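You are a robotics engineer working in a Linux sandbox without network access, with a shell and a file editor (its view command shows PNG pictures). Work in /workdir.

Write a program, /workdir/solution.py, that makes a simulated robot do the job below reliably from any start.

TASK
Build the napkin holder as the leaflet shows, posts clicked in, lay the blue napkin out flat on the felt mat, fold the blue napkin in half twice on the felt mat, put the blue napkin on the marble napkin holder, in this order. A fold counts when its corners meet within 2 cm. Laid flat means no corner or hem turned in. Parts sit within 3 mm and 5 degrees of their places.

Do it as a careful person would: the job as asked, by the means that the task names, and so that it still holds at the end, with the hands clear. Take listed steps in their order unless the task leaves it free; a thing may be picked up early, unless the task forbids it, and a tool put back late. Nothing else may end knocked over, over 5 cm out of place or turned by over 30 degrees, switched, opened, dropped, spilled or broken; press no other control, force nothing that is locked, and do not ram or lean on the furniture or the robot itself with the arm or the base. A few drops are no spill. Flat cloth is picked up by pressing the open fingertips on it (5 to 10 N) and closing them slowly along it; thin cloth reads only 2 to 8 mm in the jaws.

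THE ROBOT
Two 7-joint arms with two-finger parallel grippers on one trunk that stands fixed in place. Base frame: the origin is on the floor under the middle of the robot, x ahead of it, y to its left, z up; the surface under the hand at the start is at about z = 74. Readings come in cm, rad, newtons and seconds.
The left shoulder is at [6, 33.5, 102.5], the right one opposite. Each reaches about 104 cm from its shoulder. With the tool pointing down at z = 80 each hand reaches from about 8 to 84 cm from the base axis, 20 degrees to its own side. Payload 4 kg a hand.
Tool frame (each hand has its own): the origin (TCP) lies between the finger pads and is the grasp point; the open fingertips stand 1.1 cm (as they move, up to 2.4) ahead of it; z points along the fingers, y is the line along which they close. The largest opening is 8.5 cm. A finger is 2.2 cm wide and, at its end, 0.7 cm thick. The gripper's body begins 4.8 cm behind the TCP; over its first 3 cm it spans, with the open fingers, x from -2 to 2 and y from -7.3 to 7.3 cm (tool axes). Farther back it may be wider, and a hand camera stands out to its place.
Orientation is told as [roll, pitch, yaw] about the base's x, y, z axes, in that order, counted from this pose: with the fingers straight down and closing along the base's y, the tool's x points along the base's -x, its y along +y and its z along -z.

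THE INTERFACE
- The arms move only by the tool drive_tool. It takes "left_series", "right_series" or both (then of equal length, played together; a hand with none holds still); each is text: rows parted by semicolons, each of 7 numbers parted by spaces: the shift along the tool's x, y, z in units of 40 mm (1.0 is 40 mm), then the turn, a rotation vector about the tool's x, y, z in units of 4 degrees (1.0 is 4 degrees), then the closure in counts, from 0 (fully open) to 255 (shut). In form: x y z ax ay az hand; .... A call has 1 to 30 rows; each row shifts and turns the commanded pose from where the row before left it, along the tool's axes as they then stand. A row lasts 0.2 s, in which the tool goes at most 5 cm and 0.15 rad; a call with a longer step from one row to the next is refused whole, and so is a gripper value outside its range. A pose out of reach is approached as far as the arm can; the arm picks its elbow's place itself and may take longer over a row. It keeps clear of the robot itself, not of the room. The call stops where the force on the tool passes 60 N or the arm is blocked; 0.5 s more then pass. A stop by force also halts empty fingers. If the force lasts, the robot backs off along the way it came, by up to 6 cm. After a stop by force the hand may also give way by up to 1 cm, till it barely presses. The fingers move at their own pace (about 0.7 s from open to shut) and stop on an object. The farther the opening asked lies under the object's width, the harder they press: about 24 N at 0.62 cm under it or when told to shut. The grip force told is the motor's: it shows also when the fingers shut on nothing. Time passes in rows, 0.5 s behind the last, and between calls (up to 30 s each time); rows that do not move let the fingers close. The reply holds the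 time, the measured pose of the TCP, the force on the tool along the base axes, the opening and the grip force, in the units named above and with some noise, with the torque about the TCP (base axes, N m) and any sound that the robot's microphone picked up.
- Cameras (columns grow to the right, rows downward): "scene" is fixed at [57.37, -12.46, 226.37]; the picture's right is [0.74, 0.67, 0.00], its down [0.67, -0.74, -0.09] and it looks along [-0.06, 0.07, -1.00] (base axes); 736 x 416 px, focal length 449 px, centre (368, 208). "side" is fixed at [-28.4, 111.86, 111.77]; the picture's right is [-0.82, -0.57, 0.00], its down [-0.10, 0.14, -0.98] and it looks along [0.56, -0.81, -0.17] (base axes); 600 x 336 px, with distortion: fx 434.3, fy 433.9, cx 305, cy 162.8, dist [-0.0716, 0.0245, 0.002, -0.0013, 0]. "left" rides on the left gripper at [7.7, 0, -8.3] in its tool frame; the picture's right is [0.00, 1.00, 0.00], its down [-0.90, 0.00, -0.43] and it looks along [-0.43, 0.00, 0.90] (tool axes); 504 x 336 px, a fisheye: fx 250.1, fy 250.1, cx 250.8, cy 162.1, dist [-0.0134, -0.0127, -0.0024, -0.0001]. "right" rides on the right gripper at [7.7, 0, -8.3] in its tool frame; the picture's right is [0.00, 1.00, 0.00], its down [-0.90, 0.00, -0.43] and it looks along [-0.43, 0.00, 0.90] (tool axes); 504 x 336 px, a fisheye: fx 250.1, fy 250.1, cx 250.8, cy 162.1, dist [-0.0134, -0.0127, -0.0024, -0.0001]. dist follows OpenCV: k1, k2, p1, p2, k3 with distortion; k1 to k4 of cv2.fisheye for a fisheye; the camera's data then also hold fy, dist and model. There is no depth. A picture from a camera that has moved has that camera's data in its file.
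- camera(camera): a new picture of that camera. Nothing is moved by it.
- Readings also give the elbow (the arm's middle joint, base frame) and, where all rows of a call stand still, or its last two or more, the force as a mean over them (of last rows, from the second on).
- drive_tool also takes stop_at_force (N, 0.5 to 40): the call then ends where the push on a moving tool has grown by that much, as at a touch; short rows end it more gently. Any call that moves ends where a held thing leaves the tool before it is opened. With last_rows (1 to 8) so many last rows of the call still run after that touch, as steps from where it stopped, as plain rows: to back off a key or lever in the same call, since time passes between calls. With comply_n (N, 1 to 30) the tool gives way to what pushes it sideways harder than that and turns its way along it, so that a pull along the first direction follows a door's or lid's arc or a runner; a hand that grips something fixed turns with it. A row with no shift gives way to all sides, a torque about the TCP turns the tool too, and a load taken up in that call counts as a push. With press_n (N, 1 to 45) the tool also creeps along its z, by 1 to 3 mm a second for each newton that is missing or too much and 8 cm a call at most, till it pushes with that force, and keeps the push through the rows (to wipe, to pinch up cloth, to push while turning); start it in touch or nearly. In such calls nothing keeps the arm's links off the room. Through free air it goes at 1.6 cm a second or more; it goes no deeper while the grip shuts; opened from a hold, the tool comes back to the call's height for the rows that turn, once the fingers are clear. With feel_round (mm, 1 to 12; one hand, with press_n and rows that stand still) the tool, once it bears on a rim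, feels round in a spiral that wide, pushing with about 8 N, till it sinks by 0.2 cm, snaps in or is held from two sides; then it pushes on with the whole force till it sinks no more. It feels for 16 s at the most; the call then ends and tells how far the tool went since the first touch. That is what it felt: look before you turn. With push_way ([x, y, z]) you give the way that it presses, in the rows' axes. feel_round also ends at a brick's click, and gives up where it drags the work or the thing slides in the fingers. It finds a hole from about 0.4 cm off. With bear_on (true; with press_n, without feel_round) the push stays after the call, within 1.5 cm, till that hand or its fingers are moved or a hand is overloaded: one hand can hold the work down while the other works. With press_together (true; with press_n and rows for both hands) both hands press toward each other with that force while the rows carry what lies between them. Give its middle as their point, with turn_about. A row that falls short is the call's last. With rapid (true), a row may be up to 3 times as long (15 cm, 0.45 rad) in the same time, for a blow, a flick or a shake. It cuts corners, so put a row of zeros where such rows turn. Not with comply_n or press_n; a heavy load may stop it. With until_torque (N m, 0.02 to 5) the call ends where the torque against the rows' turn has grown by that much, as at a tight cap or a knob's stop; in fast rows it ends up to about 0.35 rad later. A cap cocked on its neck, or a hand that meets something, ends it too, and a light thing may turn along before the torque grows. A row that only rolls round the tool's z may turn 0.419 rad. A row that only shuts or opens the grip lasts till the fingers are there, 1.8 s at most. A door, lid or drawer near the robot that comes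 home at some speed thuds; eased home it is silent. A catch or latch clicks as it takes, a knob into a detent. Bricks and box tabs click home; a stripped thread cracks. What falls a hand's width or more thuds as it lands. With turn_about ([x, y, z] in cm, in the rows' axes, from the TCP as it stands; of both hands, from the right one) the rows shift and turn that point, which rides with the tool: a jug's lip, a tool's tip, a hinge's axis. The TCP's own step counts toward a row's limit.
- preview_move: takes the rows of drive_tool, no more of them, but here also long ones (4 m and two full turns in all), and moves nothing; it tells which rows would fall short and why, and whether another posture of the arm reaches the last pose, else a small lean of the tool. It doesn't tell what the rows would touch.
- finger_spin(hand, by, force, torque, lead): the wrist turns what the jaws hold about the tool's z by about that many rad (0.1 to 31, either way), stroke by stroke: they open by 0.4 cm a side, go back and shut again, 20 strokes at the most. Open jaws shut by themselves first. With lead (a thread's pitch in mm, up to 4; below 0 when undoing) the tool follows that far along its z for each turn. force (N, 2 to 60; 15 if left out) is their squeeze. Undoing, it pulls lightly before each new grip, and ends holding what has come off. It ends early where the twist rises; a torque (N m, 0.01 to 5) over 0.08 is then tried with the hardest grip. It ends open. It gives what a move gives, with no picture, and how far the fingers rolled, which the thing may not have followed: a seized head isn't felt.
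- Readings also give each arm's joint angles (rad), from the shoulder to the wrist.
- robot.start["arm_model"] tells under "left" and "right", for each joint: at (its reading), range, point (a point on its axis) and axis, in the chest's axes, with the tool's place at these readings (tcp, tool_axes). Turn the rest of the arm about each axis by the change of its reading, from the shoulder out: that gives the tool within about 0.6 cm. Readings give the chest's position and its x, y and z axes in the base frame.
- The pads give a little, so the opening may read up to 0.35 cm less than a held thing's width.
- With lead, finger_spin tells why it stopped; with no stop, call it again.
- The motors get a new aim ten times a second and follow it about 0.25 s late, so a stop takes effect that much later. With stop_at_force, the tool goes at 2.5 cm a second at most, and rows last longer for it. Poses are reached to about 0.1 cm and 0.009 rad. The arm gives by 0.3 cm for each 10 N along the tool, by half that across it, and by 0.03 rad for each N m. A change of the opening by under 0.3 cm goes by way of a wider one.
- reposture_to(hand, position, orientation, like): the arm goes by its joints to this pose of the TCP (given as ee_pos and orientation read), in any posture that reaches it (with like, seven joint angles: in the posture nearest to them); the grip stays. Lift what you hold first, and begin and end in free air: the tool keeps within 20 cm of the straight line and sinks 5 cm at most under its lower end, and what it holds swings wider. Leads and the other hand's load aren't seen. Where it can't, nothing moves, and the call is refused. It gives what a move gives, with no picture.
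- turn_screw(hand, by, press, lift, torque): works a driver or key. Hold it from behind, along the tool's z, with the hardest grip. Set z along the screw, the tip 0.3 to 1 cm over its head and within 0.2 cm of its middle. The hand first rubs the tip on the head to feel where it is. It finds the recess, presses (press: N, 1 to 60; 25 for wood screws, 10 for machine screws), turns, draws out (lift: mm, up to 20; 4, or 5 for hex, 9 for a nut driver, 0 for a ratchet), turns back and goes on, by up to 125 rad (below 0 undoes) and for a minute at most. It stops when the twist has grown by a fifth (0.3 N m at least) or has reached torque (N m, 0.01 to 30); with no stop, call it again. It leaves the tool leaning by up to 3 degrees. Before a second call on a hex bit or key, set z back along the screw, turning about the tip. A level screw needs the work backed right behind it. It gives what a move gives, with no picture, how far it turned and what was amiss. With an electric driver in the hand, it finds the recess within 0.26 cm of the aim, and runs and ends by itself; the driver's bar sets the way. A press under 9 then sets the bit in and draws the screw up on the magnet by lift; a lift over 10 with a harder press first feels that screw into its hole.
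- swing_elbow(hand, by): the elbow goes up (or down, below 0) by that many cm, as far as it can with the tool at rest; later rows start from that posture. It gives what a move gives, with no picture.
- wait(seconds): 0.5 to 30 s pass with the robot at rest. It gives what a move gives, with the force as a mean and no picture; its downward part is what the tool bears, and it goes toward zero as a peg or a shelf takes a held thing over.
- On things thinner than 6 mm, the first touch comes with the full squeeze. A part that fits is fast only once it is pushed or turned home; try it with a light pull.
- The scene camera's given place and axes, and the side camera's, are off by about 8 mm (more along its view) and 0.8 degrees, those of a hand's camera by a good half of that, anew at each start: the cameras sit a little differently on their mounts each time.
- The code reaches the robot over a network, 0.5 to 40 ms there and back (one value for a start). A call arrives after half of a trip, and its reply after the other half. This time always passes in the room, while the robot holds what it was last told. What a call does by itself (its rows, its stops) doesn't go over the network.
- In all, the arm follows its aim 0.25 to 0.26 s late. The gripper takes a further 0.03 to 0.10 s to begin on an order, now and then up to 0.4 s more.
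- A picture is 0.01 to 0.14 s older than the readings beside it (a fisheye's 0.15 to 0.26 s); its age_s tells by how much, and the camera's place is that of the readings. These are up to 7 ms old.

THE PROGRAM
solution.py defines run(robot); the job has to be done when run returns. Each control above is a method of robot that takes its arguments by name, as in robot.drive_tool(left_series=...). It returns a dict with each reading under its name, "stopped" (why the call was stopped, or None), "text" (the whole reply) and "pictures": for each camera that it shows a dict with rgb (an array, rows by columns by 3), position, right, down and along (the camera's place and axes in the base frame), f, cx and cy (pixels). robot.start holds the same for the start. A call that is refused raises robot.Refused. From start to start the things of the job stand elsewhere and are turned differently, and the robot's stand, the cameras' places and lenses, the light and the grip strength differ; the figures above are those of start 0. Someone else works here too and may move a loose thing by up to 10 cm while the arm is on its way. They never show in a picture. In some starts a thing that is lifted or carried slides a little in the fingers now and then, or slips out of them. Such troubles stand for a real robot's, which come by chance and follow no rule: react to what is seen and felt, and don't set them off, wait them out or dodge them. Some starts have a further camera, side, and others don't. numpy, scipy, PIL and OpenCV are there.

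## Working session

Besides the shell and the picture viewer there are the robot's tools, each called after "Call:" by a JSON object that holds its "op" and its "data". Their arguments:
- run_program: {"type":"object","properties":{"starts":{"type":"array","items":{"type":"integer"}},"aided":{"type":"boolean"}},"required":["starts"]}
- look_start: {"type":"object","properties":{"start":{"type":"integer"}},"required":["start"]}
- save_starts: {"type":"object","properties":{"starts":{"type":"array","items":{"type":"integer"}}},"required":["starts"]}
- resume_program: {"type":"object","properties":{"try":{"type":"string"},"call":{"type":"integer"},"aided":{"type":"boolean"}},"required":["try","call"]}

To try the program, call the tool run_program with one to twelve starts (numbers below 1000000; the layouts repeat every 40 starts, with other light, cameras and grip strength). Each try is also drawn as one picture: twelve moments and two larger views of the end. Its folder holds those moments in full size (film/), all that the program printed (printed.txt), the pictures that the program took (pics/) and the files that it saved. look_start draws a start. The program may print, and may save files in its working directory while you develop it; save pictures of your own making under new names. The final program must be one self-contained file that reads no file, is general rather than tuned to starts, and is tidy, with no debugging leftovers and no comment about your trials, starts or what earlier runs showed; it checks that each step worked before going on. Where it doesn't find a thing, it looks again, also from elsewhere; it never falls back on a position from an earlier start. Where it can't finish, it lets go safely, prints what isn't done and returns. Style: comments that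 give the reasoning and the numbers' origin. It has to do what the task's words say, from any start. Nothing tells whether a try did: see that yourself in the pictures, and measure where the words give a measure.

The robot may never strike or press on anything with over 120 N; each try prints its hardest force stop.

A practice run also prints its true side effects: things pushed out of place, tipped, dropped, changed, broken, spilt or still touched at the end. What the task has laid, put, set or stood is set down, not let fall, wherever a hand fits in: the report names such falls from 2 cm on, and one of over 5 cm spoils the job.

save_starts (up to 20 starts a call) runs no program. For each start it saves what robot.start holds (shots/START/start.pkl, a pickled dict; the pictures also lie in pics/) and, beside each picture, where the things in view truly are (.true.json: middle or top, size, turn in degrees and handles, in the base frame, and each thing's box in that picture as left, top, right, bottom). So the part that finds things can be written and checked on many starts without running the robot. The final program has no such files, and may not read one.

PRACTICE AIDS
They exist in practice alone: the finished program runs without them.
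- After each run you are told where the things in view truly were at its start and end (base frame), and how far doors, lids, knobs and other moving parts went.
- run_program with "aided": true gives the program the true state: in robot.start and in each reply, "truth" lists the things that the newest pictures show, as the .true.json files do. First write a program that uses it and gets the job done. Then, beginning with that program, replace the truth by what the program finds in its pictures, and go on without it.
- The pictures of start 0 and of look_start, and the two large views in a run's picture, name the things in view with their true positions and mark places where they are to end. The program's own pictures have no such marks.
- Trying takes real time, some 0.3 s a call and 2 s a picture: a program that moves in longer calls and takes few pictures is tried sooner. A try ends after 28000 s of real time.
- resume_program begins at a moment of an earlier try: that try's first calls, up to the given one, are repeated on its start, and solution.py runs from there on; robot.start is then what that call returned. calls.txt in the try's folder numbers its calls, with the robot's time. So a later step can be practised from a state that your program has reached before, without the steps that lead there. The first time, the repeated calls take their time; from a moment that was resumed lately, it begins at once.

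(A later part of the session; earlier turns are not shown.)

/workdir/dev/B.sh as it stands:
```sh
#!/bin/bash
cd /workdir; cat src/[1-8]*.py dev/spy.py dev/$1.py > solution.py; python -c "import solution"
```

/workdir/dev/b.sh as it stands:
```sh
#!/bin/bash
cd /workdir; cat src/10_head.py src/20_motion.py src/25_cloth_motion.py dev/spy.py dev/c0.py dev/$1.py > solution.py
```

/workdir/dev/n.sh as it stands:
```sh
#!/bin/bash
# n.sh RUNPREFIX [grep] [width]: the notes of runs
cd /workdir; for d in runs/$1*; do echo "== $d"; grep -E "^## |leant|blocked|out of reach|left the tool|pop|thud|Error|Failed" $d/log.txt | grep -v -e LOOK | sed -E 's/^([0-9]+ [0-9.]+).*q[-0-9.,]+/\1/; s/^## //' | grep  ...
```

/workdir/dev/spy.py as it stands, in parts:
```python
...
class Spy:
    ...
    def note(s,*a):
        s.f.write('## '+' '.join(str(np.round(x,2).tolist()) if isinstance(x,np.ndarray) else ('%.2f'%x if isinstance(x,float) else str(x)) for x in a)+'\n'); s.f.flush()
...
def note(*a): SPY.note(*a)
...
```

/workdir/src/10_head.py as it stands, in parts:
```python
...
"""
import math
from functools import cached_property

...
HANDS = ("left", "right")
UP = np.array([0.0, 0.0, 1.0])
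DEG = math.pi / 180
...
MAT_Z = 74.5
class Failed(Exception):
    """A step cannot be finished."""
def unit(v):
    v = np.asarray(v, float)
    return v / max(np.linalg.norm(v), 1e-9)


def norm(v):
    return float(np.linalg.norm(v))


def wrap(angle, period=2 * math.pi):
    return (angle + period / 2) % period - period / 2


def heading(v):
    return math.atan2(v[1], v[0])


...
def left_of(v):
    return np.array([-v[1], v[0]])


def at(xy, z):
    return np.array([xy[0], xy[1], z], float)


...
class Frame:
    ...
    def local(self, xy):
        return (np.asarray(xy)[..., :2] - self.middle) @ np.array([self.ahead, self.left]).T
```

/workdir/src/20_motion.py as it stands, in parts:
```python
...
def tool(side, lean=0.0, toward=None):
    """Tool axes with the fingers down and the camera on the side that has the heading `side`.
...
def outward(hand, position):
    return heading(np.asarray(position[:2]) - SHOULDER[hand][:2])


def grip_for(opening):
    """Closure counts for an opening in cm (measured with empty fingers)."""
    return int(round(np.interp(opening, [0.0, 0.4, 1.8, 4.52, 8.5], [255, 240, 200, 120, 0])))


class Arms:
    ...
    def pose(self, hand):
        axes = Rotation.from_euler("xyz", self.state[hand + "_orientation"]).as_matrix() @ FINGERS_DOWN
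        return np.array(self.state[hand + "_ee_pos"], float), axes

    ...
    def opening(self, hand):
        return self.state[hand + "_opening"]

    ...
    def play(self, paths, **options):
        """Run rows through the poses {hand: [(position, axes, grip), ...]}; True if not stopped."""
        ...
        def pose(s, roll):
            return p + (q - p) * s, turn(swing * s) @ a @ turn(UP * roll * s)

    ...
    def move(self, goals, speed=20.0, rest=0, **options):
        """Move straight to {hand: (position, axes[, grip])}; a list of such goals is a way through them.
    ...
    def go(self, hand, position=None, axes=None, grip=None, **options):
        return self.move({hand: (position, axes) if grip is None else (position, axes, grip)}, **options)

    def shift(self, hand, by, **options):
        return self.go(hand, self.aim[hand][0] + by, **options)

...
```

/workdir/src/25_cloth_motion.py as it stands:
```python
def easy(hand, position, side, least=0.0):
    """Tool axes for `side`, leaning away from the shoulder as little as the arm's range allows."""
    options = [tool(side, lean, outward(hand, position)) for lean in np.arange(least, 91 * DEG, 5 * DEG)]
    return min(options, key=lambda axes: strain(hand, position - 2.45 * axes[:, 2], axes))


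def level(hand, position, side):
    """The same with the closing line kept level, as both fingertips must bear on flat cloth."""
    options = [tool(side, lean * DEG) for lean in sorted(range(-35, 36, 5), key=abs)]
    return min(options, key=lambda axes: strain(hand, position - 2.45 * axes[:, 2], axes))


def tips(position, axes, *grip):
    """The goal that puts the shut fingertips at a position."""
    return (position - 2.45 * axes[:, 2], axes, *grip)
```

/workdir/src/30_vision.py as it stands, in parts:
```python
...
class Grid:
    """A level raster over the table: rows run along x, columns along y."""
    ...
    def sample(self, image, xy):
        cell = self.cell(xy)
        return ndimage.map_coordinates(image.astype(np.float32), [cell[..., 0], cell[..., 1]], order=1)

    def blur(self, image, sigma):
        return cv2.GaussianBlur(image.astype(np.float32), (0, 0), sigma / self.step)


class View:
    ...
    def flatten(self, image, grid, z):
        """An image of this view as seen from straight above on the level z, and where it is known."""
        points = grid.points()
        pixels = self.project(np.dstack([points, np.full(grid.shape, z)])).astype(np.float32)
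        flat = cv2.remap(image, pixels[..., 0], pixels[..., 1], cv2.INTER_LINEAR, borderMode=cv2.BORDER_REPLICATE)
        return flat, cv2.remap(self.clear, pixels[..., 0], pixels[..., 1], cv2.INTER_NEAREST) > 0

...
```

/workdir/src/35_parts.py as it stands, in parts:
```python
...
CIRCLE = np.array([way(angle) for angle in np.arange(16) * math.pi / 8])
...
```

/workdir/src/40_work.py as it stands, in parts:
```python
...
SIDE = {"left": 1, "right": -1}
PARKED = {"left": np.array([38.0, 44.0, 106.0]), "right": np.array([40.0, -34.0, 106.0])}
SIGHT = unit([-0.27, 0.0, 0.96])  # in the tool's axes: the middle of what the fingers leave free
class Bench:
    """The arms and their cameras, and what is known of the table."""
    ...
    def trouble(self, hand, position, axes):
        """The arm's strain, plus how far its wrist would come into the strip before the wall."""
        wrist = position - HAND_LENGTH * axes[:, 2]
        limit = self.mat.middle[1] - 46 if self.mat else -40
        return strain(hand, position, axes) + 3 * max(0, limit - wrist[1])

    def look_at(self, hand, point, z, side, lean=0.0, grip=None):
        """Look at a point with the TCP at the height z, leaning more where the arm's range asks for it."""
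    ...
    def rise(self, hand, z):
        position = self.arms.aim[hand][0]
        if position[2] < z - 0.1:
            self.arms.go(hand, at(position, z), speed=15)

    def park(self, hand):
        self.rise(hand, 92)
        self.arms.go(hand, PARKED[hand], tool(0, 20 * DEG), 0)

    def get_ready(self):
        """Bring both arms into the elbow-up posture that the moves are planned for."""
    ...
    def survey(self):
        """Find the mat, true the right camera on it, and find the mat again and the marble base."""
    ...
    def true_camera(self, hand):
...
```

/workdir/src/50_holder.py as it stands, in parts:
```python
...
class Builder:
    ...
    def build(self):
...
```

Call:
{"op": "run_program", "data": {"starts": [1,13,20], "aided": true}}

```text
start 1: the program ran to its end; ended at 248 s after 201 calls; force stops 0; side effects: none; picture: runs/042_start1/film.png
truly, at the start (base frame, cm): brass rail middle [63.0, -22.7, 75.0], turned -171.0 degrees; brass rail middle [56.7, -2.1, 75.0], turned -150.0 degrees; brass post middle [78.1, -34.2, 78.3], turned 89.0 degrees; brass post middle [78.0, -39.7, 78.3], turned 89.0 degrees; brass post middle [77.9, -45.2, 78.3], turned 89.0 degrees; brass post middle [77.9, -50.7, 78.3], turned 89.0 degrees; blue napkin middle [71.1, 32.0, 75.9], its own corners [[64.8, 30.7, 74.3], [72.5, 20.6, 74.2], [68.6, 38.1, 77.1], [67.8, 43.5, 74.1]], 19% lying open; felt mat top [62.8, -3.0, 74.5], turned -90.0 degrees; marble napkin holder top [58.5, -40.0, 75.5], turned -90.0 degrees; napkin holder middle [58.5, -40.0, 75.4], turned -90.0 degrees; post block middle [78.0, -42.4, 74.8], turned -1.0 degrees; napkin holder leaflet middle [92.9, -33.1, 87.3], turned -93.0 degrees
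truly, at the end (base frame, cm): brass rail middle [58.6, -51.7, 82.3], turned 180.0 degrees; brass rail middle [58.5, -28.2, 82.3], turned -180.0 degrees; brass post middle [46.8, -51.7, 79.5], turned 24.0 degrees; brass post middle [46.8, -28.3, 79.5], turned 24.0 degrees; brass post middle [70.2, -28.3, 79.5], turned 89.0 degrees; brass post middle [70.2, -51.7, 79.5], turned 89.0 degrees; blue napkin middle [71.1, 32.0, 75.9], its own corners [[64.8, 30.7, 74.3], [72.5, 20.6, 74.2], [68.6, 38.1, 77.1], [67.8, 43.5, 74.1]], 19% lying open; felt mat top [62.8, -3.0, 74.5], turned -90.0 degrees; marble napkin holder top [58.5, -40.0, 75.5], turned -90.0 degrees; napkin holder middle [58.5, -40.0, 75.4], turned -90.0 degrees; post block middle [78.0, -42.4, 74.8], turned -1.0 degrees; napkin holder leaflet middle [92.9, -33.1, 87.3], turned -93.0 degrees

start 13: the program ran to its end; ended at 250 s after 197 calls; force stops 0; side effects: none; picture: runs/042_start13/film.png
truly, at the start (base frame, cm): brass rail middle [63.2, -19.0, 75.0], turned -12.0 degrees; brass rail middle [60.0, -27.9, 75.0], turned -168.0 degrees; brass post middle [72.1, -37.5, 78.3], turned 94.0 degrees; brass post middle [72.4, -43.0, 78.3], turned 94.0 degrees; brass post middle [72.8, -48.5, 78.3], turned 94.0 degrees; brass post middle [73.1, -54.0, 78.3], turned 94.0 degrees; blue napkin middle [60.3, 20.6, 76.1], its own corners [[52.2, 19.8, 74.3], [62.4, 10.1, 74.2], [63.7, 29.8, 75.2], [56.5, 33.0, 74.1]], 19% lying open; felt mat top [57.8, -13.0, 74.5], turned -90.0 degrees; marble napkin holder top [53.5, -50.0, 75.5], turned -90.0 degrees; napkin holder middle [53.5, -50.0, 75.4], turned -90.0 degrees
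truly, at the end (base frame, cm): brass rail middle [53.5, -38.3, 82.3], turned 0.0 degrees; brass rail middle [53.5, -61.7, 82.3], turned -180.0 degrees; brass post middle [41.8, -61.7, 79.5], turned 16.0 degrees; brass post middle [41.8, -38.3, 79.5], turned 30.0 degrees; brass post middle [65.2, -38.3, 79.5], turned 93.0 degrees; brass post middle [65.2, -61.7, 79.5], turned 93.0 degrees; blue napkin middle [60.3, 20.6, 76.1], its own corners [[52.2, 19.8, 74.3], [62.4, 10.1, 74.2], [63.7, 29.8, 75.2], [56.5, 33.0, 74.1]], 19% lying open; felt mat top [57.8, -13.0, 74.5], turned -90.0 degrees; marble napkin holder top [53.5, -50.0, 75.5], turned -90.0 degrees; napkin holder middle [53.5, -50.0, 75.4], turned -90.0 degrees; post block middle [72.7, -45.6, 74.8], turned 3.0 degrees; brass band middle [56.0, 59.0, 74.6], turned -90.0 degrees; ring burr middle [55.0, 68.0, 74.7], turned -90.0 degrees; napkin holder leaflet middle [88.8, -45.2, 87.3], turned -89.0 degrees; short barrel middle [67.0, 59.0, 75.4], turned -90.0 degrees

start 20: the program ran to its end; ended at 244 s after 205 calls; force stops 0; side effects: none; picture: runs/042_start20/film.png
truly, at the start (base frame, cm): brass rail middle [56.4, -26.6, 75.0], turned -8.0 degrees; brass rail middle [60.3, -16.5, 75.0], turned -169.0 degrees; brass post middle [76.4, -41.3, 78.3], turned 99.0 degrees; brass post middle [77.3, -46.7, 78.3], turned 99.0 degrees; brass post middle [78.1, -52.1, 78.3], turned 99.0 degrees; brass post middle [79.0, -57.5, 78.3], turned 99.0 degrees; blue napkin middle [60.9, 20.7, 76.1], its own corners [[53.0, 22.3, 74.3], [60.8, 10.5, 74.1], [57.9, 20.0, 80.4], [58.7, 32.2, 74.1]], 17% lying open; felt mat top [62.8, -13.0, 74.5], turned -90.0 degrees; marble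 napkin holder top [58.5, -50.0, 75.5], turned -90.0 degrees
truly, at the end (base frame, cm): brass rail middle [58.4, -61.7, 82.3], turned 0.0 degrees; brass rail middle [58.5, -38.3, 82.3], turned -180.0 degrees; brass post middle [46.8, -61.7, 79.5], turned 34.0 degrees; brass post middle [46.8, -38.3, 79.5], turned 45.0 degrees; brass post middle [70.2, -38.3, 79.5], turned 100.0 degrees; brass post middle [70.2, -61.7, 79.5], turned 100.0 degrees; blue napkin middle [60.9, 20.7, 76.1], its own corners [[53.0, 22.3, 74.3], [60.8, 10.5, 74.1], [57.9, 20.0, 80.4], [58.7, 32.2, 74.1]], 17% lying open; felt mat top [62.8, -13.0, 74.5], turned -90.0 degrees; marble napkin holder top [58.5, -50.0, 75.5], turned -90.0 degrees; napkin holder middle [58.5, -50.0, 75.4], turned -90.0 degrees; post block middle [77.7, -49.3, 74.8], turned 9.0 degrees; brass band middle [61.0, 59.0, 74.6], turned -90.0 degrees; napkin holder leaflet middle [94.6, -44.1, 87.3], turned -89.0 degrees
```

```bash
cd /workdir; dev/n.sh 042 | grep -v -e POSTS -e RAILS
```

```text
== runs/042_start1
CAL right [-0.54, -0.11, 0.3] [-0.28, 0.42, -0.35] 0.76
MAT [62.76, -2.85] -0.24 T[[62.8, -3.0, 74.5]]
HOLDER [58.48, -39.88] 0.12 T[[58.5, -40.0, 75.5]]
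CLOSE [[77.97, -34.06]] T[78.1, -34.2, 78.3]
HELD [49.98, -50.8, 82.07] [0.0, 0.01, 1.0] T[50.0, -50.8, 82.2]
SOCKET [46.68, -51.76] [46.81, -51.6]
depth 1.19 True
INSERT True T[46.8, -51.7, 79.5]
CLOSE [[77.92, -39.55]] T[78.0, -39.7, 78.3]
HELD [50.36, -29.21, 82.08] [-0.0, -0.0, 1.0] T[50.4, -29.2, 82.2]
SOCKET [46.67, -28.3] [46.76, -28.2]
depth 1.25 True
INSERT True T[46.8, -28.3, 79.5]
CLOSE [[77.89, -45.07]] T[78.0, -45.2, 78.3]
HELD [66.77, -28.9, 82.16] [-0.01, 0.01, 1.0] T[66.8, -29.0, 82.3]
SOCKET [70.23, -28.25] [70.16, -28.15]
depth 1.20 True
INSERT True T[70.2, -28.3, 79.5]
CLOSE [[77.8, -50.57]] T[77.9, -50.7, 78.3]
HELD [66.88, -50.77, 82.05] [0.01, 0.0, 1.0] T[66.9, -50.8, 82.2]
SOCKET [70.24, -51.67] [70.21, -51.55]
depth 1.25 True
INSERT True T[70.2, -51.7, 79.5]
HEAD [[46.78, -51.59]] T[46.8, -51.7, 79.5]
HEAD [[70.17, -51.64]] T[70.2, -51.7, 79.5]
CLOSE [[62.9, -22.73]] T[63.0, -22.7, 75.0]
HELD [58.78, -48.06, 84.66] [1.0, 0.0, 0.02] T[58.8, -48.1, 84.9]
FAR [[70.13, -51.56]] [70.17, -51.64]
ON -0.20 T[58.6, -51.7, 82.3]
HEAD [[46.72, -28.21]] T[46.8, -28.3, 79.5]
HEAD [[70.14, -28.23]] T[70.2, -28.3, 79.5]
CLOSE [[56.62, -2.01]] T[56.7, -2.1, 75.0]
HELD [58.57, -31.71, 84.63] [1.0, 0.0, 0.02] T[58.6, -31.7, 84.9]
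FAR [[70.1, -28.2]] [70.14, -28.23]
ON -0.31 T[58.5, -28.2, 82.3]
HOLDER [58.48, -39.83] 0.49 T[[58.5, -40.0, 75.5]]
DONE T[[58.6, -51.7, 82.3], [58.5, -28.2, 82.3]] T[[46.8, -51.7, 79.5], [46.8, -28.3, 79.5], [70.2, -28.3, 79.5], [70.2,
== runs/042_start13
CAL right [0.0, -0.0, -0.29] [-0.13, -0.33, -0.02] 2.03
MAT [57.87, -12.67] -1.07 T[[57.8, -13.0, 74.5]]
HOLDER [53.42, -49.84] -0.48 T[[53.5, -50.0, 75.5]]
CLOSE [[72.06, -37.33]] T[72.1, -37.5, 78.3]
HELD [45.12, -60.7, 80.26] [0.0, 0.01, 1.0] T[45.1, -60.8, 80.4]
SOCKET [41.79, -61.6] [41.62, -61.44]
depth 1.21 True
INSERT True T[41.8, -61.7, 79.5]
CLOSE [[72.46, -42.74]] T[72.5, -42.9, 78.3]
HELD [45.0, -38.71, 80.94] [0.0, 0.01, 1.0] T[45.0, -38.8, 81.0]
SOCKET [41.77, -38.17] [41.82, -38.04]
depth 1.15 True
INSERT True T[41.8, -38.3, 79.5]
CLOSE [[72.84, -48.2]] T[72.8, -48.4, 78.3]
HELD [61.85, -38.98, 81.98] [-0.01, 0.01, 1.0] T[61.9, -39.2, 82.0]
SOCKET [65.31, -38.14] [65.22, -38.23]
depth 0.38 False
felt 1.10 True
INSERT True T[65.2, -38.3, 79.5]
CLOSE [[73.17, -53.69]] T[73.2, -53.9, 78.3]
HELD [61.81, -60.76, 82.14] [-0.01, 0.01, 1.0] T[61.9, -61.0, 82.2]
SOCKET [65.32, -61.61] [65.02, -61.63]
depth 0.31 False
felt 1.12 True
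INSERT True T[65.2, -61.7, 79.5]
HEAD [[41.79, -61.57]] T[41.8, -61.7, 79.5]
HEAD [[65.23, -61.6]] T[65.2, -61.7, 79.5]
CLOSE [[60.07, -27.83]] T[60.0, -27.9, 75.0]
HELD [53.64, -57.99, 84.99] [1.0, -0.0, 0.0] T[53.5, -58.1, 85.1]
FAR [[65.26, -61.63]] [65.23, -61.6]
ON -0.12 T[53.5, -61.7, 82.3]
HEAD [[41.86, -38.19]] T[41.8, -38.3, 79.5]
HEAD [[65.3, -38.19]] T[65.2, -38.3, 79.5]
CLOSE [[63.27, -18.95]] T[63.2, -19.0, 75.0]
HELD [53.6, -41.42, 84.46] [1.0, 0.0, -0.03] T[53.5, -41.5, 84.6]
FAR [[65.28, -38.21]] [65.3, -38.19]
ON -0.11 T[53.5, -38.2, 82.3]
HOLDER [53.43, -49.87] -0.49 T[[53.5, -50.0, 75.5]]
DONE T[[53.5, -38.3, 82.3], [53.5, -61.7, 82.3]] T[[41.8, -61.7, 79.5], [41.8, -38.3, 79.5], [65.2, -38.3, 79.5], [65.2,
== runs/042_start20
CAL right [0.57, 0.34, -0.95] [-0.04, 0.23, -0.12] 2.35
MAT [63.2, -13.41] 0.92 T[[62.8, -13.0, 74.5]]
HOLDER [58.54, -50.03] 0.24 T[[58.5, -50.0, 75.5]]
CLOSE [[76.45, -41.19]] T[76.4, -41.3, 78.3]
HELD [50.31, -61.04, 82.1] [-0.0, -0.0, 1.0] T[50.3, -61.0, 82.2]
SOCKET [46.74, -61.75] [46.89, -61.77]
depth 1.20 True
INSERT True T[46.8, -61.7, 79.5]
CLOSE [[77.33, -46.62]] T[77.3, -46.7, 78.3]
HELD [50.17, -39.06, 82.09] [-0.0, 0.0, 1.0] T[50.2, -39.0, 82.2]
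SOCKET [46.75, -38.32] [46.79, -38.37]
depth -0.66 True
INSERT True T[46.8, -38.3, 79.5]
CLOSE [[78.23, -51.98], [77.39, -53.54]] T[78.1, -52.0, 78.3]
HELD [67.09, -39.1, 82.23] [-0.01, 0.01, 1.0] T[67.0, -39.2, 82.2]
SOCKET [70.41, -38.3] [70.19, -38.28]
depth 0.18 False
felt 1.03 True
INSERT True T[70.2, -38.3, 79.5]
CLOSE [[79.11, -57.39]] T[79.0, -57.4, 78.3]
HELD [66.98, -60.75, 82.25] [-0.01, 0.0, 1.0] T[66.9, -60.8, 82.3]
SOCKET [70.42, -61.76] [70.29, -61.68]
depth 0.25 False
felt 1.10 True
INSERT True T[70.2, -61.7, 79.5]
HEAD [[46.93, -61.63]] T[46.8, -61.7, 79.5]
HEAD [[70.34, -61.66]] T[70.2, -61.7, 79.5]
CLOSE [[56.57, -26.56]] T[56.4, -26.6, 75.0]
HELD [58.56, -58.08, 85.06] [1.0, 0.0, 0.0] T[58.4, -58.1, 85.2]
FAR [[70.35, -61.7]] [70.34, -61.66]
ON -0.07 T[58.4, -61.7, 82.3]
HEAD [[46.88, -38.25]] T[46.8, -38.3, 79.5]
HEAD [[70.32, -38.23]] T[70.2, -38.3, 79.5]
CLOSE [[60.42, -16.51]] T[60.3, -16.5, 75.0]
HELD [58.43, -41.82, 84.98] [1.0, 0.0, 0.0] T[58.3, -41.9, 85.0]
FAR [[70.31, -38.19]] [70.32, -38.23]
ON -0.00 T[58.5, -38.3, 82.3]
HOLDER [58.63, -49.88] -0.00 T[[58.5, -50.0, 75.5]]
DONE T[[58.4, -61.7, 82.3], [58.5, -38.3, 82.3]] T[[46.8, -61.7, 79.5], [46.8, -38.3, 79.5], [70.2, -38.3, 79.5], [70.2,
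```

```bash
cd /workdir; for f in 2 3 4; do echo "--- c$f"; cat dev/c$f.py | cut -c1-220; done | head -80
```

```text
--- c2
def rep(robot,tag):
    n=robot.things('blue napkin')[0]; C=np.array(n['own_corners']); 
    note('STATE',tag,C,n['lies_open'],'top',n['top_z'],'edges',np.linalg.norm(C-np.roll(C,1,0),axis=1))
    return C
def main(robot):
    A=Arms(robot); L,R='left','right'; D=DEG
    look(robot,'x','scene'); mx,my,_=robot.things('felt mat')[0]['top']
    C=rep(robot,'begin')
    near=sorted(C[np.argsort(C[:,0])[:2]].tolist(),key=lambda c:c[1]); near={R:np.array(near[0]),L:np.array(near[1])}
    sg={L:1,R:-1}
    # smoothing by a pressed fingertip
    P={h:at(near[h][:2]+(3.5,-3.5*sg[h]),74.5) for h in HANDS}
    A.move({h:tips(P[h]+UP*8,tool(90*D*sg[h]),255) for h in HANDS})
    A.move({h:tips(P[h]+UP*1.0,tool(90*D*sg[h]),255) for h in HANDS},speed=10)
    for h in HANDS: A.shift(h,-UP*2,speed=3,stop_at_force=3)
    for h in HANDS: look(robot,'press',h)
    rep(robot,'pressed')
    A.move({h:(A.aim[h][0]+(-4,1.5*sg[h],0),None) for h in HANDS},speed=3,press_n=3)
    for h in HANDS: look(robot,'slid',h)
    rep(robot,'slid')
    A.move({h:(A.aim[h][0]+UP*8,None,120) for h in HANDS},rest=2)
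    for h in HANDS: look(robot,'slid_up',h)
    C=rep(robot,'slid_up')
    # pinch variants
    for name,side,inset,op in (('perp',90,(0.9,1.2),3.5),('par',0,(1.2,0.9),3.5),('diag',45,(1.3,1.3),3.5)):
        near=sorted(C[np.argsort(C[:,0])[:2]].tolist(),key=lambda c:c[1]); near={R:np.array(near[0]),L:np.array(near[1])}
        sd={h:(side*sg[h] if name!='diag' else -45*sg[h])*D for h in HANDS}
        pinch(A,{h:(at(near[h][:2]+(inset[0],-inset[1]*sg[h]),74.5),sd[h]) for h in HANDS},opening=op)
        for h in HANDS: look(robot,name+'_pinched',h)
        rep(robot,name+' pinched')
        A.move({h:(A.aim[h][0]+(2,0,8),None) for h in HANDS},speed=8,rest=1)
        for h in HANDS: look(robot,name+'_lifted',h)
        rep(robot,name+' lifted')
        A.move({h:(A.aim[h][0]+(-2.5,0,-7.7),None) for h in HANDS},speed=8)
        A.move({h:(None,None,grip_for(op)) for h in HANDS},rest=1)
        A.move({h:(A.aim[h][0]+UP*5,None) for h in HANDS},speed=8,rest=2)
        for h in HANDS: look(robot,name+'_released',h)
        C=rep(robot,name+' released')
    A.go(R,[40,-30,106],tool(0))
    overview(robot,A,L,(mx-10,my),'end',104)
--- c3
def main(robot):
    A=Arms(robot); L,R='left','right'; D=DEG
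    look(robot,'x','scene'); mx,my,_=robot.things('felt mat')[0]['top']
    sg={L:1,R:-1}
    def two(xx,z,d,yc=my): return {h:(at((xx,yc+sg[h]*d/2),z),-45*D*sg[h]) for h in HANDS}
    d=33.0
    carry(A,[two(mx-10,100,d-1),two(mx+12,113,d),two(mx+21,112,d)],speed=15,rest=3)
    look(robot,'hang','scene'); rep(robot,'hang')
    h=112-nap(robot)[:,2].min(); note('hang',h)
    carry(A,[two(mx+21,74.5+h+1,d)]+[two(mx+21-k*(h+1.5),74.5+(h+1)*(1-k)+0.5*k,d) for k in (.25,.5,.75,1)]+[two(mx-17.5,75.0,d)],speed=12)
    for h in HANDS: look(robot,'down',h)
    rep(robot,'down')
    A.move({h:(None,None,grip_for(3.5)) for h in HANDS},rest=1); A.move({h:(A.aim[h][0]+UP*6,None) for h in HANDS},rest=2)
    for h in HANDS: look(robot,'released',h)
    A.move({R:([40,-30,100],tool(0)),L:([mx-14,my,104],tool(0,20*D),0)},rest=2); look(robot,'flat',L)
    C=rep(robot,'flat'); note('FLAT AT',robot.n)
    fold1(robot,A,C,mx,my)
def fold1(robot,A,C,mx,my,op=2.6,inset=1.4,tilt=40,over=0.0):
    L,R='left','right'; D=DEG; sg={L:1,R:-1}
    o=np.argsort(C[:,0]); near=sorted(C[o[:2]].tolist(),key=lambda c:c[1]); far=sorted(C[o[2:]].tolist(),key=lambda c:c[1])
    near={R:np.array(near[0][:2]),L:np.array(near[1][:2])}; far={R:np.array(far[0][:2]),L:np.array(far[1][:2])}
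    P={h:near[h]+(inset,-inset*sg[h]) for h in HANDS}; Q={h:far[h]+(-inset+over,-(inset+0.3)*sg[h]) for h in HANDS}
    A.go(L,at(P[L],95),tool(-45*D))
    pinch(A,{h:(at(P[h],74.5),-45*D*sg[h]) for h in HANDS},opening=op)
    for h in HANDS: look(robot,'f1_pinched',h)
    half=norm(Q[L]-P[L])/2
    ways=[{h:(at(P[h]+(Q[h]-P[h])*k,74.9+z*half),-45*D*sg[h]) for h in HANDS} for k,z in ((.08,.25),(.25,.6),(.5,.88),(.75,.6),(.92,.25),(1,.03))]
    carry(A,ways,speed=10,rest=1)
    for h in HANDS: look(robot,'f1_down',h)
    rep(robot,'f1 down')
    A.move({h:(None,None,grip_for(3.5)) for h in HANDS},rest=1); A.move({h:(A.aim[h][0]+UP*6,None) for h in HANDS},rest=2)
    for h in HANDS: look(robot,'f1_released',h)
    A.move({R:([40,-30,100],tool(0)),L:([mx-8,my,100],tool(0,20*D),0)},rest=2); look(robot,'f1',L)
    C=rep(robot,'f1'); note('F1 AT',robot.n)
    # second fold, one hand
    lf=C[np.argsort(C[:,1])[2:],:2].mean(0); rt=C[np.argsort(C[:,1])[:2],:2].mean(0)
    p=lf+(-9.0,-1.6); q=rt+(-9.0,1.2); half=norm(p-q)/2
    pinch(A,{L:(at(p,74.6),0)},opening=2.6); look(robot,'f2_pinched',L)
```

```bash
cd /workdir; cat > src/37_outline.py <<'EOF'

# ---------------------------------------------------------------------------------------------
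# Finding the napkin
# ---------------------------------------------------------------------------------------------

EDGE = 36.6  # the napkin's edge, measured lying flat
Corner = namedtuple("Corner", "xy inward angle")


class Outline:
    """The napkin's outline as seen from straight above."""

    def __init__(self, grid, mask):
        self.grid, self.mask = grid, mask
        self.cells = grid.place(np.argwhere(mask))
        self.middle = self.cells.mean(0)
        self.share = len(self.cells) * grid.step ** 2 / EDGE ** 2  # of the flat napkin's area
        rim = max(cv2.findContours(mask.astype(np.uint8), cv2.RETR_EXTERNAL, cv2.CHAIN_APPROX_NONE)[0], key=len)
        rim = ndimage.gaussian_filter1d(grid.place(rim[:, 0, ::-1]), 1.5, axis=0, mode="wrap")
        run = np.r_[0, np.cumsum(np.linalg.norm(np.diff(rim, axis=0), axis=1))]
        self.rim = np.stack([np.interp(np.arange(0, run[-1], 0.1), run, rim[:, k]) for k in (0, 1)], axis=1)

    def covers(self, xy):
        return self.grid.sample(self.mask, np.atleast_2d(xy)) > 0.5

    @cached_property
    def corners(self):
        """Where the rim turns outward sharply, judged over 4 cm to either side."""
        before, after = (np.roll(self.rim, k, axis=0) - self.rim for k in (40, -40))
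        before, after = (v / np.maximum(np.linalg.norm(v, axis=1, keepdims=True), 1e-9) for v in (before, after))
        angle = np.arccos(np.clip((before * after).sum(1), -1, 1))
        inward = before + after
        inward /= np.maximum(np.linalg.norm(inward, axis=1, keepdims=True), 1e-9)
        angle[~self.covers(self.rim + inward * 1.2)] = math.pi
        sharpest = (angle == ndimage.minimum_filter1d(angle, 61, mode="wrap")) & (angle < 135 * DEG)
        return [Corner(self.rim[k], inward[k], angle[k]) for k in np.flatnonzero(sharpest)]

    def tip(self, direction):
        """The corner that stands out farthest in a direction."""
        end = self.rim[np.argmax(self.rim @ direction)]
        near = [corner for corner in self.corners if norm(corner.xy - end) < 3]
        if near:
            return min(near, key=lambda corner: norm(corner.xy - end))
        return Corner(end, unit(self.cells[np.linalg.norm(self.cells - end, axis=1) < 5].mean(0) - end), 150 * DEG)


def find_napkin(views, near, half, z):
    """The outline of the largest blue patch on the level z, or None."""
    grid = Grid(near, half, 0.15 if np.max(half) > 15 else 0.08)
    flats = [view.flatten(view.blue, grid, z) for view in views]
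    least = np.min([np.where(known, flat, 9) for flat, known in flats], axis=0)
    blue = grid.blur(np.where(least > 8, 0, np.clip(least, 0, 1)), 0.12) > 0.5
    labels, count = ndimage.label(ndimage.binary_opening(blue, iterations=1))
    if count == 0:
        return None
    mask = ndimage.binary_fill_holes(labels == 1 + np.argmax(np.bincount(labels.ravel())[1:]))
    return Outline(grid, mask) if mask.sum() * grid.step ** 2 > 6 else None

EOF
cat > src/60_spread.py <<'EOF'

# ---------------------------------------------------------------------------------------------
# Handling the napkin
# ---------------------------------------------------------------------------------------------

OTHER = {"left": "right", "right": "left"}


class Cloth:
    """What the hands can do with cloth."""

    def __init__(self, bench):
        self.bench, self.arms, self.mat = bench, bench.arms, bench.mat
        self.side = {}  # for each hand that holds cloth: its camera's side, counted from the way the cloth runs

    def holds(self, hand):
        """Thin cloth reads 0.8 to 8 mm, empty jaws under 0.3 mm."""
        return hand in self.side and 0.045 < self.arms.opening(hand) < 0.9

    def overview(self, hand, xy, z=114):
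        """The napkin's outline, looked for over the whole table if it isn't at the given place."""
        bench, mat = self.bench, self.mat
        bench.rise(hand, 88)
        for place in (xy, mat.place(2, 20 if hand == "left" else 5), mat.place(8, 0)):
            view = bench.look_at(hand, at(place, MAT_Z), z, mat.yaw, 20 * DEG, 0)
            outline = find_napkin([view], mat.place(2, 3), (32, 54), MAT_Z + 0.2)
            if outline and outline.share > 0.08:
                note('OUTLINE', outline.share, outline.middle, [(c.xy.round(1).tolist(), round(c.angle / DEG)) for c in outline.corners], napkin())  # DEV
                return outline
        raise Failed("the napkin was not found")

    def pinch_pose(self, hand, corner, turning=0.0):
        """Where and how to pinch a corner: across its middle line, with both fingertips on cloth.

        `turning` is how far the hand will have to turn with it. Where the arm's range forbids that
        pose, the hand turns from it and reaches in deeper.
        """
        options = []
        for half in (0, math.pi):
            for off in np.array([0, 25, -25, 50, -50, 90]) * DEG:
                side = heading(corner.inward) + half + off
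                xy = corner.xy + corner.inward * (1.9 + abs(math.sin(off)))
                axes = level(hand, at(xy, MAT_Z), side)
                wound = wrap(side - outward(hand, xy))
                cost = (5 * self.bench.trouble(hand, *tips(at(xy, MAT_Z), axes)) + abs(off) + 0.1 * half
                        + 4 * max(0, max(abs(wound), abs(wound + turning)) - 135 * DEG))
                options.append((cost, xy, axes, half + off))
        return min(options, key=lambda option: option[0])[1:]

    def close_look(self, hand, corner):
        """The same corner seen from close by, or None if it is no longer there."""
        floor = self.bench.floor(corner.xy)
        side = heading(self.pinch_pose(hand, corner)[1][:, 0])
        self.bench.rise(hand, 84)
        view = self.bench.look_at(hand, at(corner.xy + corner.inward, floor), 87, side, 10 * DEG, 0)
        outline = find_napkin([view], corner.xy, 10, floor + 0.25)
        if outline is None:
            return None
        near = [other for other in outline.corners if norm(other.xy - corner.xy) < 2.5]
        if near:
            return min(near, key=lambda other: norm(other.xy - corner.xy))
        end = outline.rim[np.argmin(np.linalg.norm(outline.rim - corner.xy, axis=1))]
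        return corner._replace(xy=end) if norm(end - corner.xy) < 2.5 else None

    def pinch(self, spots, opening=3.6, force=8):
        """Press the open fingertips on the cloth at {hand: (xy, axes)} and close them slowly."""
        arms = self.arms
        floors = {hand: self.bench.floor(xy) for hand, (xy, _) in spots.items()}
        for hand in spots:
            self.bench.rise(hand, floors[hand] + 7)
        for height, speed in ((6.0, 20), (1.8, 10)):
            arms.move({hand: tips(at(xy, floors[hand] + height), axes, grip_for(opening))
                       for hand, (xy, axes) in spots.items()}, speed=speed)
        for hand in spots:
            arms.shift(hand, -UP * 2.8, speed=3, stop_at_force=3)
        openings = opening * np.r_[1, 1, np.linspace(1, 0, 9), 0]  # smaller steps would go by way of wider ones
        arms.play({hand: [(*arms.aim[hand], grip_for(o)) for o in openings] for hand in spots}, press_n=force)
        arms.move({hand: (arms.position(hand) + UP * 0.3, None) for hand in spots}, rest=2)

    def take_corners(self, corners, turning=0.0):
        """Pinch {hand: corner}. True if all of these hands hold cloth."""
        spots = {}
        for hand, corner in corners.items():
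            corner = self.close_look(hand, corner)
            note('CORNER', hand, corner and (corner.xy.round(1).tolist(), round(heading(corner.inward) / DEG), round(corner.angle / DEG)))  # DEV
            if corner is None:
                return False
            xy, axes, self.side[hand] = self.pinch_pose(hand, corner, turning)
            spots[hand] = (xy, axes)
            self.arms.go(hand, *tips(at(xy, 82), axes))
        self.pinch(spots)
        note('PINCHED', [self.arms.opening(hand) for hand in corners])  # DEV
        return all(self.holds(hand) for hand in corners)

    def fingertips(self, hand):
        position, axes = self.arms.pose(hand)
        return position + 2.45 * axes[:, 2]

    def carry(self, ways, speed=15, rest=0):
        """Move the fingertips through [{hand: (position, heading of the cloth)}]; False if the cloth is lost."""
        goals = [{hand: tips(position, easy(hand, position, runs + self.side[hand]))
                  for hand, (position, runs) in goal.items()} for goal in ways]
        return self.arms.move(goals, speed=speed, rest=rest) and all(self.holds(hand) for hand in ways[0])

    def let_go(self, hands):
        """Put down what these hands hold, open them and lift them off."""
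        arms = self.arms
        for hand in hands:
            x, y, z = self.fingertips(hand)
            if self.holds(hand) and z > MAT_Z + 3:
                ahead, left = self.mat.local((x, y))
                place = self.mat.place(np.clip(ahead, -8, 6), np.clip(left, -8, 30))
                runs = heading(arms.aim[hand][1][:, 0]) - self.side[hand]
                self.carry([{hand: (at(place, z), runs)}, {hand: (at(place, MAT_Z + 3), runs)}])
            self.side.pop(hand, None)
        arms.move({hand: (None, None, grip_for(3.6)) for hand in hands}, rest=1)
        arms.move({hand: (arms.aim[hand][0] + UP * 7, None) for hand in hands}, speed=12)


# ---------------------------------------------------------------------------------------------
# Laying the napkin out
# ---------------------------------------------------------------------------------------------

class Spreader(Cloth):
    """Hanging cloth sorts itself: its lowest tip is a true corner, and it trails when the cloth is drawn
    down over the table. One corner gives the opposite one, those two give a third, and two neighbours
    open the whole napkin."""

    def spread(self):
        bench = self.bench
        outline, held_at = self.overview("left", self.mat.place(2, 25), 108), []
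        for _ in range(12):
            if outline.share > 0.9:
                return
            pair = self.best_pair(outline, held_at)
            if pair:
                done = self.lay_by_hem(pair, outline)
            else:
                done = self.unravel(outline)
            held_at = [self.fingertips(hand)[:2] for hand in HANDS] if done else []
            self.let_go(HANDS if self.side else ())
            bench.park("right")
            outline = self.overview("left", self.mat.place(2, 3))
        raise Failed("the napkin does not lie flat")

    def best_pair(self, outline, held_at):
        """Two corners that look like the ends of one hem. Those last held are the least likely to lie open."""
        pairs = []
        corners = [corner for corner in outline.corners if self.can_pinch(corner)]
        for a, b in itertools.combinations(corners, 2):
            beside = (outline.cells - a.xy) @ left_of(unit(b.xy - a.xy))
            if 27 < norm(b.xy - a.xy) < 39.5 and min(np.mean(beside > 2), np.mean(beside < -2)) < 0.06:
                cost = abs(norm(b.xy - a.xy) - EDGE + 1) / 4 + sum(
                    abs(corner.angle - 90 * DEG) / (30 * DEG) + 2 * any(norm(corner.xy - xy) < 7 for xy in held_at)
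                    for corner in (a, b))
                pairs.append((cost, a, b))
        return min(pairs, key=lambda pair: pair[0])[1:] if pairs and outline.share > 0.42 else None

    def can_pinch(self, corner):
        """Whether both fingers find a level table under this corner: a finger jams on the mat's edge."""
        around = corner.xy + corner.inward * 2 + CIRCLE * 2.2
        ahead, left = self.mat.local(corner.xy + corner.inward * 2)
        return len({self.bench.floor(xy) for xy in around}) == 1 and -19.5 < ahead < 24 and -20 < left < 48

    def unravel(self, outline):
        """From any heap to a napkin laid down by two neighbouring corners."""
        mat, bench = self.mat, self.bench
        tips_ = [corner for corner in outline.corners if self.can_pinch(corner) and corner.angle < 110 * DEG]
        corner = max(tips_, key=lambda c: norm(c.xy - outline.middle) + 0.3 * mat.local(c.xy)[1], default=None)
        corner = corner or Corner(outline.middle, -mat.left, math.pi)
        for _ in range(3):
            if not (self.take_corners({"left": corner}) and self.lay_by_one()):
                return False
            outline = self.overview("right", mat.place(-3, 6), 108)
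            held = self.fingertips("left")[:2]
            corner = outline.tip(unit(outline.middle - held))
            if norm(corner.xy - held) > 43:  # only the opposite corner lies that far off
                break
            self.let_go(["left"])
            bench.park("right")
        else:
            return False
        if not (self.take_corners({"right": corner}) and self.lay_by_diagonal()):
            return False
        self.let_go(["left"])
        outline = self.overview("left", mat.place(-2, 12), 108)
        corner = outline.tip(-mat.ahead)
        turning = wrap(mat.yaw + math.pi / 2 - heading(corner.xy - self.fingertips("right")[:2]))
        return self.take_corners({"left": corner}, turning) and self.lay_out(1)

    def lay_by_one(self):
        """Let the napkin hang from the left hand and draw it out to the left."""
        mat, runs = self.mat, self.mat.yaw - math.pi / 2
        start = self.fingertips("left")
        ahead = max(-6.0, 50 - mat.middle[0])
        ways = [at(start, 98), at(mat.place(ahead, 12), 124), at(mat.place(ahead, -10), 127.5)]
        down = [at(mat.place(ahead, -10 + 54 * k), 127.5 - 52 * min(1.04 * k, 1)) for k in (0.25, 0.5, 0.75, 0.96, 1)]
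        return (self.carry([{"left": (position, runs)} for position in ways], speed=20, rest=3)
                and self.carry([{"left": (position, runs)} for position in down]))

    def draw_down(self, span, left, first, last, hang, runs):
        """Lift the napkin between both hands and lay it down while they go from `first` to `last` ahead."""
        mat = self.mat

        def both(ahead, height, slack=0.0):
            return {hand: (at(mat.place(ahead, left + SIDE[hand] * (span - slack) / 2), MAT_Z + height),
                           mat.yaw - SIDE[hand] * runs) for hand in HANDS}

        now = {hand: self.fingertips(hand) for hand in HANDS}
        middle = (now["left"] + now["right"]) / 2
        self.arms.move({hand: (self.arms.aim[hand][0] + unit(middle - now[hand]) + UP * 8, None) for hand in HANDS})
        sign = np.sign(last - first)
        up = [both(np.clip(mat.local(middle)[0], -12, 8), 0.7 * hang, 2.5), both(first, hang + 2.5)]
        down = [both(first + sign * hang * k, hang * (1 - k) + 0.7) for k in (0, 0.25, 0.5, 0.75, 1)] + [both(last, 0.7)]
        return all(map(self.holds, HANDS)) and self.carry(up, rest=3) and self.carry(down, speed=12)

    def lay_by_diagonal(self):
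        span = norm((self.fingertips("left") - self.fingertips("right"))[:2])
        return self.draw_down(span - 1.0, 9, -17, 12, 26, 90 * DEG)

    def lay_by_hem(self, pair, outline):
        right, left = sorted(pair, key=lambda corner: (corner.xy - outline.middle) @ self.mat.left)
        turning = wrap(self.mat.yaw + math.pi / 2 - heading(left.xy - right.xy))
        body = np.sign((right.xy - outline.middle) @ left_of(left.xy - right.xy))
        self.bench.rise("left", 90)
        return self.take_corners({"left": left, "right": right}, turning) and self.lay_out(body)

    def lay_out(self, body):
        """Lay the napkin down by a hem. The same face stays up: `body` is 1 if it lies beyond the hands."""
        span = min(norm((self.fingertips("left") - self.fingertips("right"))[:2]), EDGE - 3.2)
        note('LAY', body, span)  # DEV
        if body > 0:  # this way the hem hangs near the leaflet, and has to keep 5 cm off it
            return self.draw_down(span, 4, 15, -22, 34.5, 45 * DEG)
        return self.draw_down(span, 0, -21, 17, 34.5, 135 * DEG)

EOF
python - <<'EOF'
s=open('src/10_head.py').read()
s=s.replace('import math\nfrom functools','import itertools\nimport math\nfrom collections import namedtuple\nfrom functools')
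open('src/10_head.py','w').write(s)
s=open('src/40_work.py').read()
s=s.replace('"right": np.array([40.0, -34.0, 106.0])','"right": np.array([32.0, -36.0, 102.0])').replace("self.arms.go(hand, PARKED[hand], tool(0, 20 * DEG), 0)","self.arms.go(hand, PARKED[hand], tool(0), 0)")
open('src/40_work.py','w').write(s)
s=open('src/60_spread.py').read()
s=s.replace("            self.let_go(HANDS if self.side else ())\n","            self.let_go(HANDS)\n")
open('src/60_spread.py','w').write(s)
s=open('dev/spy.py').read()
s+='''
def napkin():
    T=[t for t in (SPY.truth or []) if t['name']=='blue napkin']
    return 'T%s %s'%(np.round(T[0]['own_corners'],1).tolist(),T[0]['lies_open']) if T else 'T-'
'''
open('dev/spy.py','w').write(s)
EOF
cat > dev/m2.py <<'EOF'
def main(robot):
    b=Bench(robot); b.get_ready(); b.survey(); Builder(b).build(); note('BUILT',robot.n)
    b.park('right'); b.true_camera('left'); note('READY',robot.n)
    Spreader(b).spread()
EOF
dev/B.sh m2
```

```text
(no output)
```

Call:
{"op": "run_program", "data": {"starts": [0,3,6,20], "aided": true}}

```text
start 0: the program ran to its end; ended at 465 s after 317 calls; force stops 0; side effects: none; picture: runs/043_start0/film.png
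truly, at the start (base frame, cm): brass rail middle [53.5, -14.9, 75.0], turned -4.0 degrees; brass rail middle [48.0, -5.3, 75.0], turned 11.0 degrees; brass post middle [70.0, -22.7, 78.3], turned 89.0 degrees; brass post middle [69.9, -28.2, 78.3], turned 89.0 degrees; brass post middle [69.8, -33.7, 78.3], turned 89.0 degrees; brass post middle [69.7, -39.2, 78.3], turned 89.0 degrees; blue napkin middle [52.0, 38.9, 76.4], its own corners [[44.2, 41.0, 74.7], [50.4, 28.2, 74.6], [50.4, 40.1, 80.2], [48.5, 51.8, 74.1]], 20% lying open; felt mat top [52.8, 2.0, 74.5], turned -90.0 degrees; marble napkin holder top [48.5, -35.0, 75.5], turned -90.0 degrees; napkin holder middle [48.5, -35.0, 75.4], turned -90.0 degrees; post block middle [69.9, -30.9, 74.8], turned -1.0 degrees; napkin holder leaflet middle [84.1, -31.0, 87.3], turned -90.0 degrees
truly, at the end (base frame, cm): brass rail middle [48.5, -46.7, 82.3], turned 0.0 degrees; brass rail middle [48.5, -23.3, 82.3], turned 0.0 degrees; brass post middle [36.8, -46.7, 79.5], turned 24.0 degrees; brass post middle [36.8, -23.3, 79.5], turned 23.0 degrees; brass post middle [60.2, -23.3, 79.5], turned 88.0 degrees; brass post middle [60.2, -46.7, 79.5], turned 89.0 degrees; blue napkin middle [47.5, 5.4, 74.6], its own corners [[29.5, -12.3, 73.9], [65.2, -12.0, 75.8], [65.3, 24.4, 75.0], [30.2, 22.8, 72.7]], 96% lying open; felt mat top [52.8, 2.0, 74.5], turned -90.0 degrees; marble napkin holder top [48.5, -35.0, 75.5], turned -90.0 degrees; napkin holder middle [48.5, -35.0, 75.4], turned -90.0 degrees

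start 3: the program ran to its end; ended at 991 s after 593 calls; force stops 0; side effects: none; picture: runs/043_start3/film.png
truly, at the start (base frame, cm): brass rail middle [42.4, 4.8, 75.0], turned 21.0 degrees; brass rail middle [46.8, -6.3, 75.0], turned 9.0 degrees; brass post middle [65.0, -24.4, 78.3], turned 93.0 degrees; brass post middle [65.2, -29.9, 78.3], turned 93.0 degrees; brass post middle [65.4, -35.4, 78.3], turned 93.0 degrees; brass post middle [65.7, -40.9, 78.3], turned 93.0 degrees; blue napkin middle [44.2, 38.3, 76.4], its own corners [[38.2, 38.1, 74.5], [45.7, 27.9, 74.2], [41.2, 33.4, 80.0], [39.7, 52.3, 74.1]], 17% lying open; felt mat top [47.8, 2.0, 74.5], turned -90.0 degrees; marble napkin holder top [43.5, -35.0, 75.5], turned -90.0 degrees; napkin holder middle [43.5, -35.0, 75.4], turned -90.0 degrees; post block middle [65.3, -32.6, 74.8], turned 3.0 degrees; napkin holder leaflet middle [79.1, -31.0, 87.3], turned -90.0 degrees
truly, at the end (base frame, cm): brass rail middle [43.5, -23.2, 82.3], turned 0.0 degrees; brass rail middle [43.5, -46.8, 82.3], turned 0.0 degrees; brass post middle [31.8, -46.7, 79.5], turned 28.0 degrees; brass post middle [31.8, -23.3, 79.5], turned 25.0 degrees; brass post middle [55.2, -23.3, 79.5], turned 93.0 degrees; brass post middle [55.2, -46.7, 79.5], turned 93.0 degrees; blue napkin middle [56.7, 0.4, 75.3], its own corners [[57.2, -11.1, 75.5], [65.8, 16.3, 74.6], [37.8, 13.2, 75.2], [53.9, -17.0, 75.4]], 56% lying open; felt mat top [47.8, 2.0, 74.5], turned -90.0 degrees; marble napkin holder top [43.5, -35.0, 75.5], turned -90.0 degrees; napkin holder middle [43.5, -35.0, 75.4], turned -90.0 degrees; post block middle [65.2, -32.7, 74.8], turned 3.0 degrees
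Traceback (most recent call last):
  File "solution.py", line 1471, in run
    try: main(s)
         ~~~~^^^
  File "solution.py", line 1487, in main
    Spreader(b).spread()
    ~~~~~~~~~~~~~~~~~~^^
  File "solution.py", line 1338, in spread
    raise Failed("the napkin does not lie flat")
<run_path>.Failed: the napkin does not lie flat

start 6: the program ran to its end; ended at 494 s after 368 calls; force stops 0; side effects: none; picture: runs/043_start6/film.png
truly, at the start (base frame, cm): brass rail middle [43.4, -24.2, 75.0], turned -1.0 degrees; brass rail middle [42.9, -9.9, 75.0], turned -50.0 degrees; brass post middle [65.9, -36.2, 78.3], turned 89.0 degrees; brass post middle [65.8, -41.7, 78.3], turned 89.0 degrees; brass post middle [65.7, -47.2, 78.3], turned 89.0 degrees; brass post middle [65.6, -52.7, 78.3], turned 89.0 degrees; blue napkin middle [51.4, 28.9, 76.0], its own corners [[43.2, 29.2, 74.5], [53.3, 18.9, 74.1], [56.5, 37.4, 75.0], [44.7, 38.9, 74.1]], 20% lying open; felt mat top [47.8, -8.0, 74.5], turned -90.0 degrees; marble napkin holder top [43.5, -45.0, 75.5], turned -90.0 degrees; napkin holder middle [43.5, -45.0, 75.4], turned -90.0 degrees; post block middle [65.7, -44.4, 74.8], turned -1.0 degrees; napkin holder leaflet middle [79.1, -41.0, 87.3], turned -90.0 degrees
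truly, at the end (base frame, cm): brass rail middle [43.5, -56.6, 82.3], turned 0.0 degrees; brass rail middle [43.5, -33.3, 82.3], turned 0.0 degrees; brass post middle [31.8, -56.7, 79.5], turned 23.0 degrees; brass post middle [31.8, -33.3, 79.5], turned 22.0 degrees; brass post middle [55.2, -33.3, 79.5], turned 88.0 degrees; brass post middle [55.2, -56.7, 79.5], turned 88.0 degrees; blue napkin middle [38.3, 1.5, 75.2], its own corners [[26.4, 13.6, 75.9], [26.7, -17.5, 75.6], [26.9, 13.1, 75.6], [60.1, 12.9, 75.5]], 45% lying open; felt mat top [47.8, -8.0, 74.5], turned -90.0 degrees; marble napkin holder top [43.5, -45.0, 75.5], turned -90.0 degrees; napkin holder middle [43.5, -45.0, 75.4], turned -90.0 degrees; post block middle [65.4, -44.6, 74.8], turned -1.0 degrees
Traceback (most recent call last):
  File "solution.py", line 1471, in run
    try: main(s)
         ~~~~^^^
  File "solution.py", line 1487, in main
    Spreader(b).spread()
    ~~~~~~~~~~~~~~~~~~^^
  File "solution.py", line 1338, in spread
    raise Failed("the napkin does not lie flat")
<run_path>.Failed: the napkin does not lie flat

start 20: the program ran to its end; ended at 1065 s after 620 calls; force stops 0; side effects: none; picture: runs/043_start20/film.png
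truly, at the start (base frame, cm): brass rail middle [56.4, -26.6, 75.0], turned -8.0 degrees; brass rail middle [60.3, -16.5, 75.0], turned -169.0 degrees; brass post middle [76.4, -41.3, 78.3], turned 99.0 degrees; brass post middle [77.3, -46.7, 78.3], turned 99.0 degrees; brass post middle [78.1, -52.1, 78.3], turned 99.0 degrees; brass post middle [79.0, -57.5, 78.3], turned 99.0 degrees; blue napkin middle [60.9, 20.7, 76.1], its own corners [[53.0, 22.3, 74.3], [60.8, 10.5, 74.1], [57.9, 20.0, 80.4], [58.7, 32.2, 74.1]], 17% lying open; felt mat top [62.8, -13.0, 74.5], turned -90.0 degrees; marble napkin holder top [58.5, -50.0, 75.5], turned -90.0 degrees
truly, at the end (base frame, cm): brass rail middle [58.4, -61.7, 82.3], turned 0.0 degrees; brass rail middle [58.5, -38.3, 82.3], turned -180.0 degrees; brass post middle [46.8, -61.7, 79.5], turned 41.0 degrees; brass post middle [46.8, -38.3, 79.5], turned 35.0 degrees; brass post middle [70.2, -38.3, 79.5], turned 109.0 degrees; brass post middle [70.2, -61.7, 79.5], turned 99.0 degrees; blue napkin middle [56.7, -9.1, 75.2], its own corners [[71.7, 9.0, 74.6], [70.7, -23.7, 75.4], [38.7, -25.1, 74.1], [40.1, 7.1, 74.6]], 77% lying open; felt mat top [62.8, -13.0, 74.5], turned -90.0 degrees; marble napkin holder top [58.5, -50.0, 75.5], turned -90.0 degrees; napkin holder middle [58.5, -50.0, 75.4], turned -90.0 degrees
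Traceback (most recent call last):
  File "solution.py", line 1471, in run
    try: main(s)
         ~~~~^^^
  File "solution.py", line 1487, in main
    Spreader(b).spread()
    ~~~~~~~~~~~~~~~~~~^^
  File "solution.py", line 1338, in spread
    raise Failed("the napkin does not lie flat")
<run_path>.Failed: the napkin does not lie flat
```

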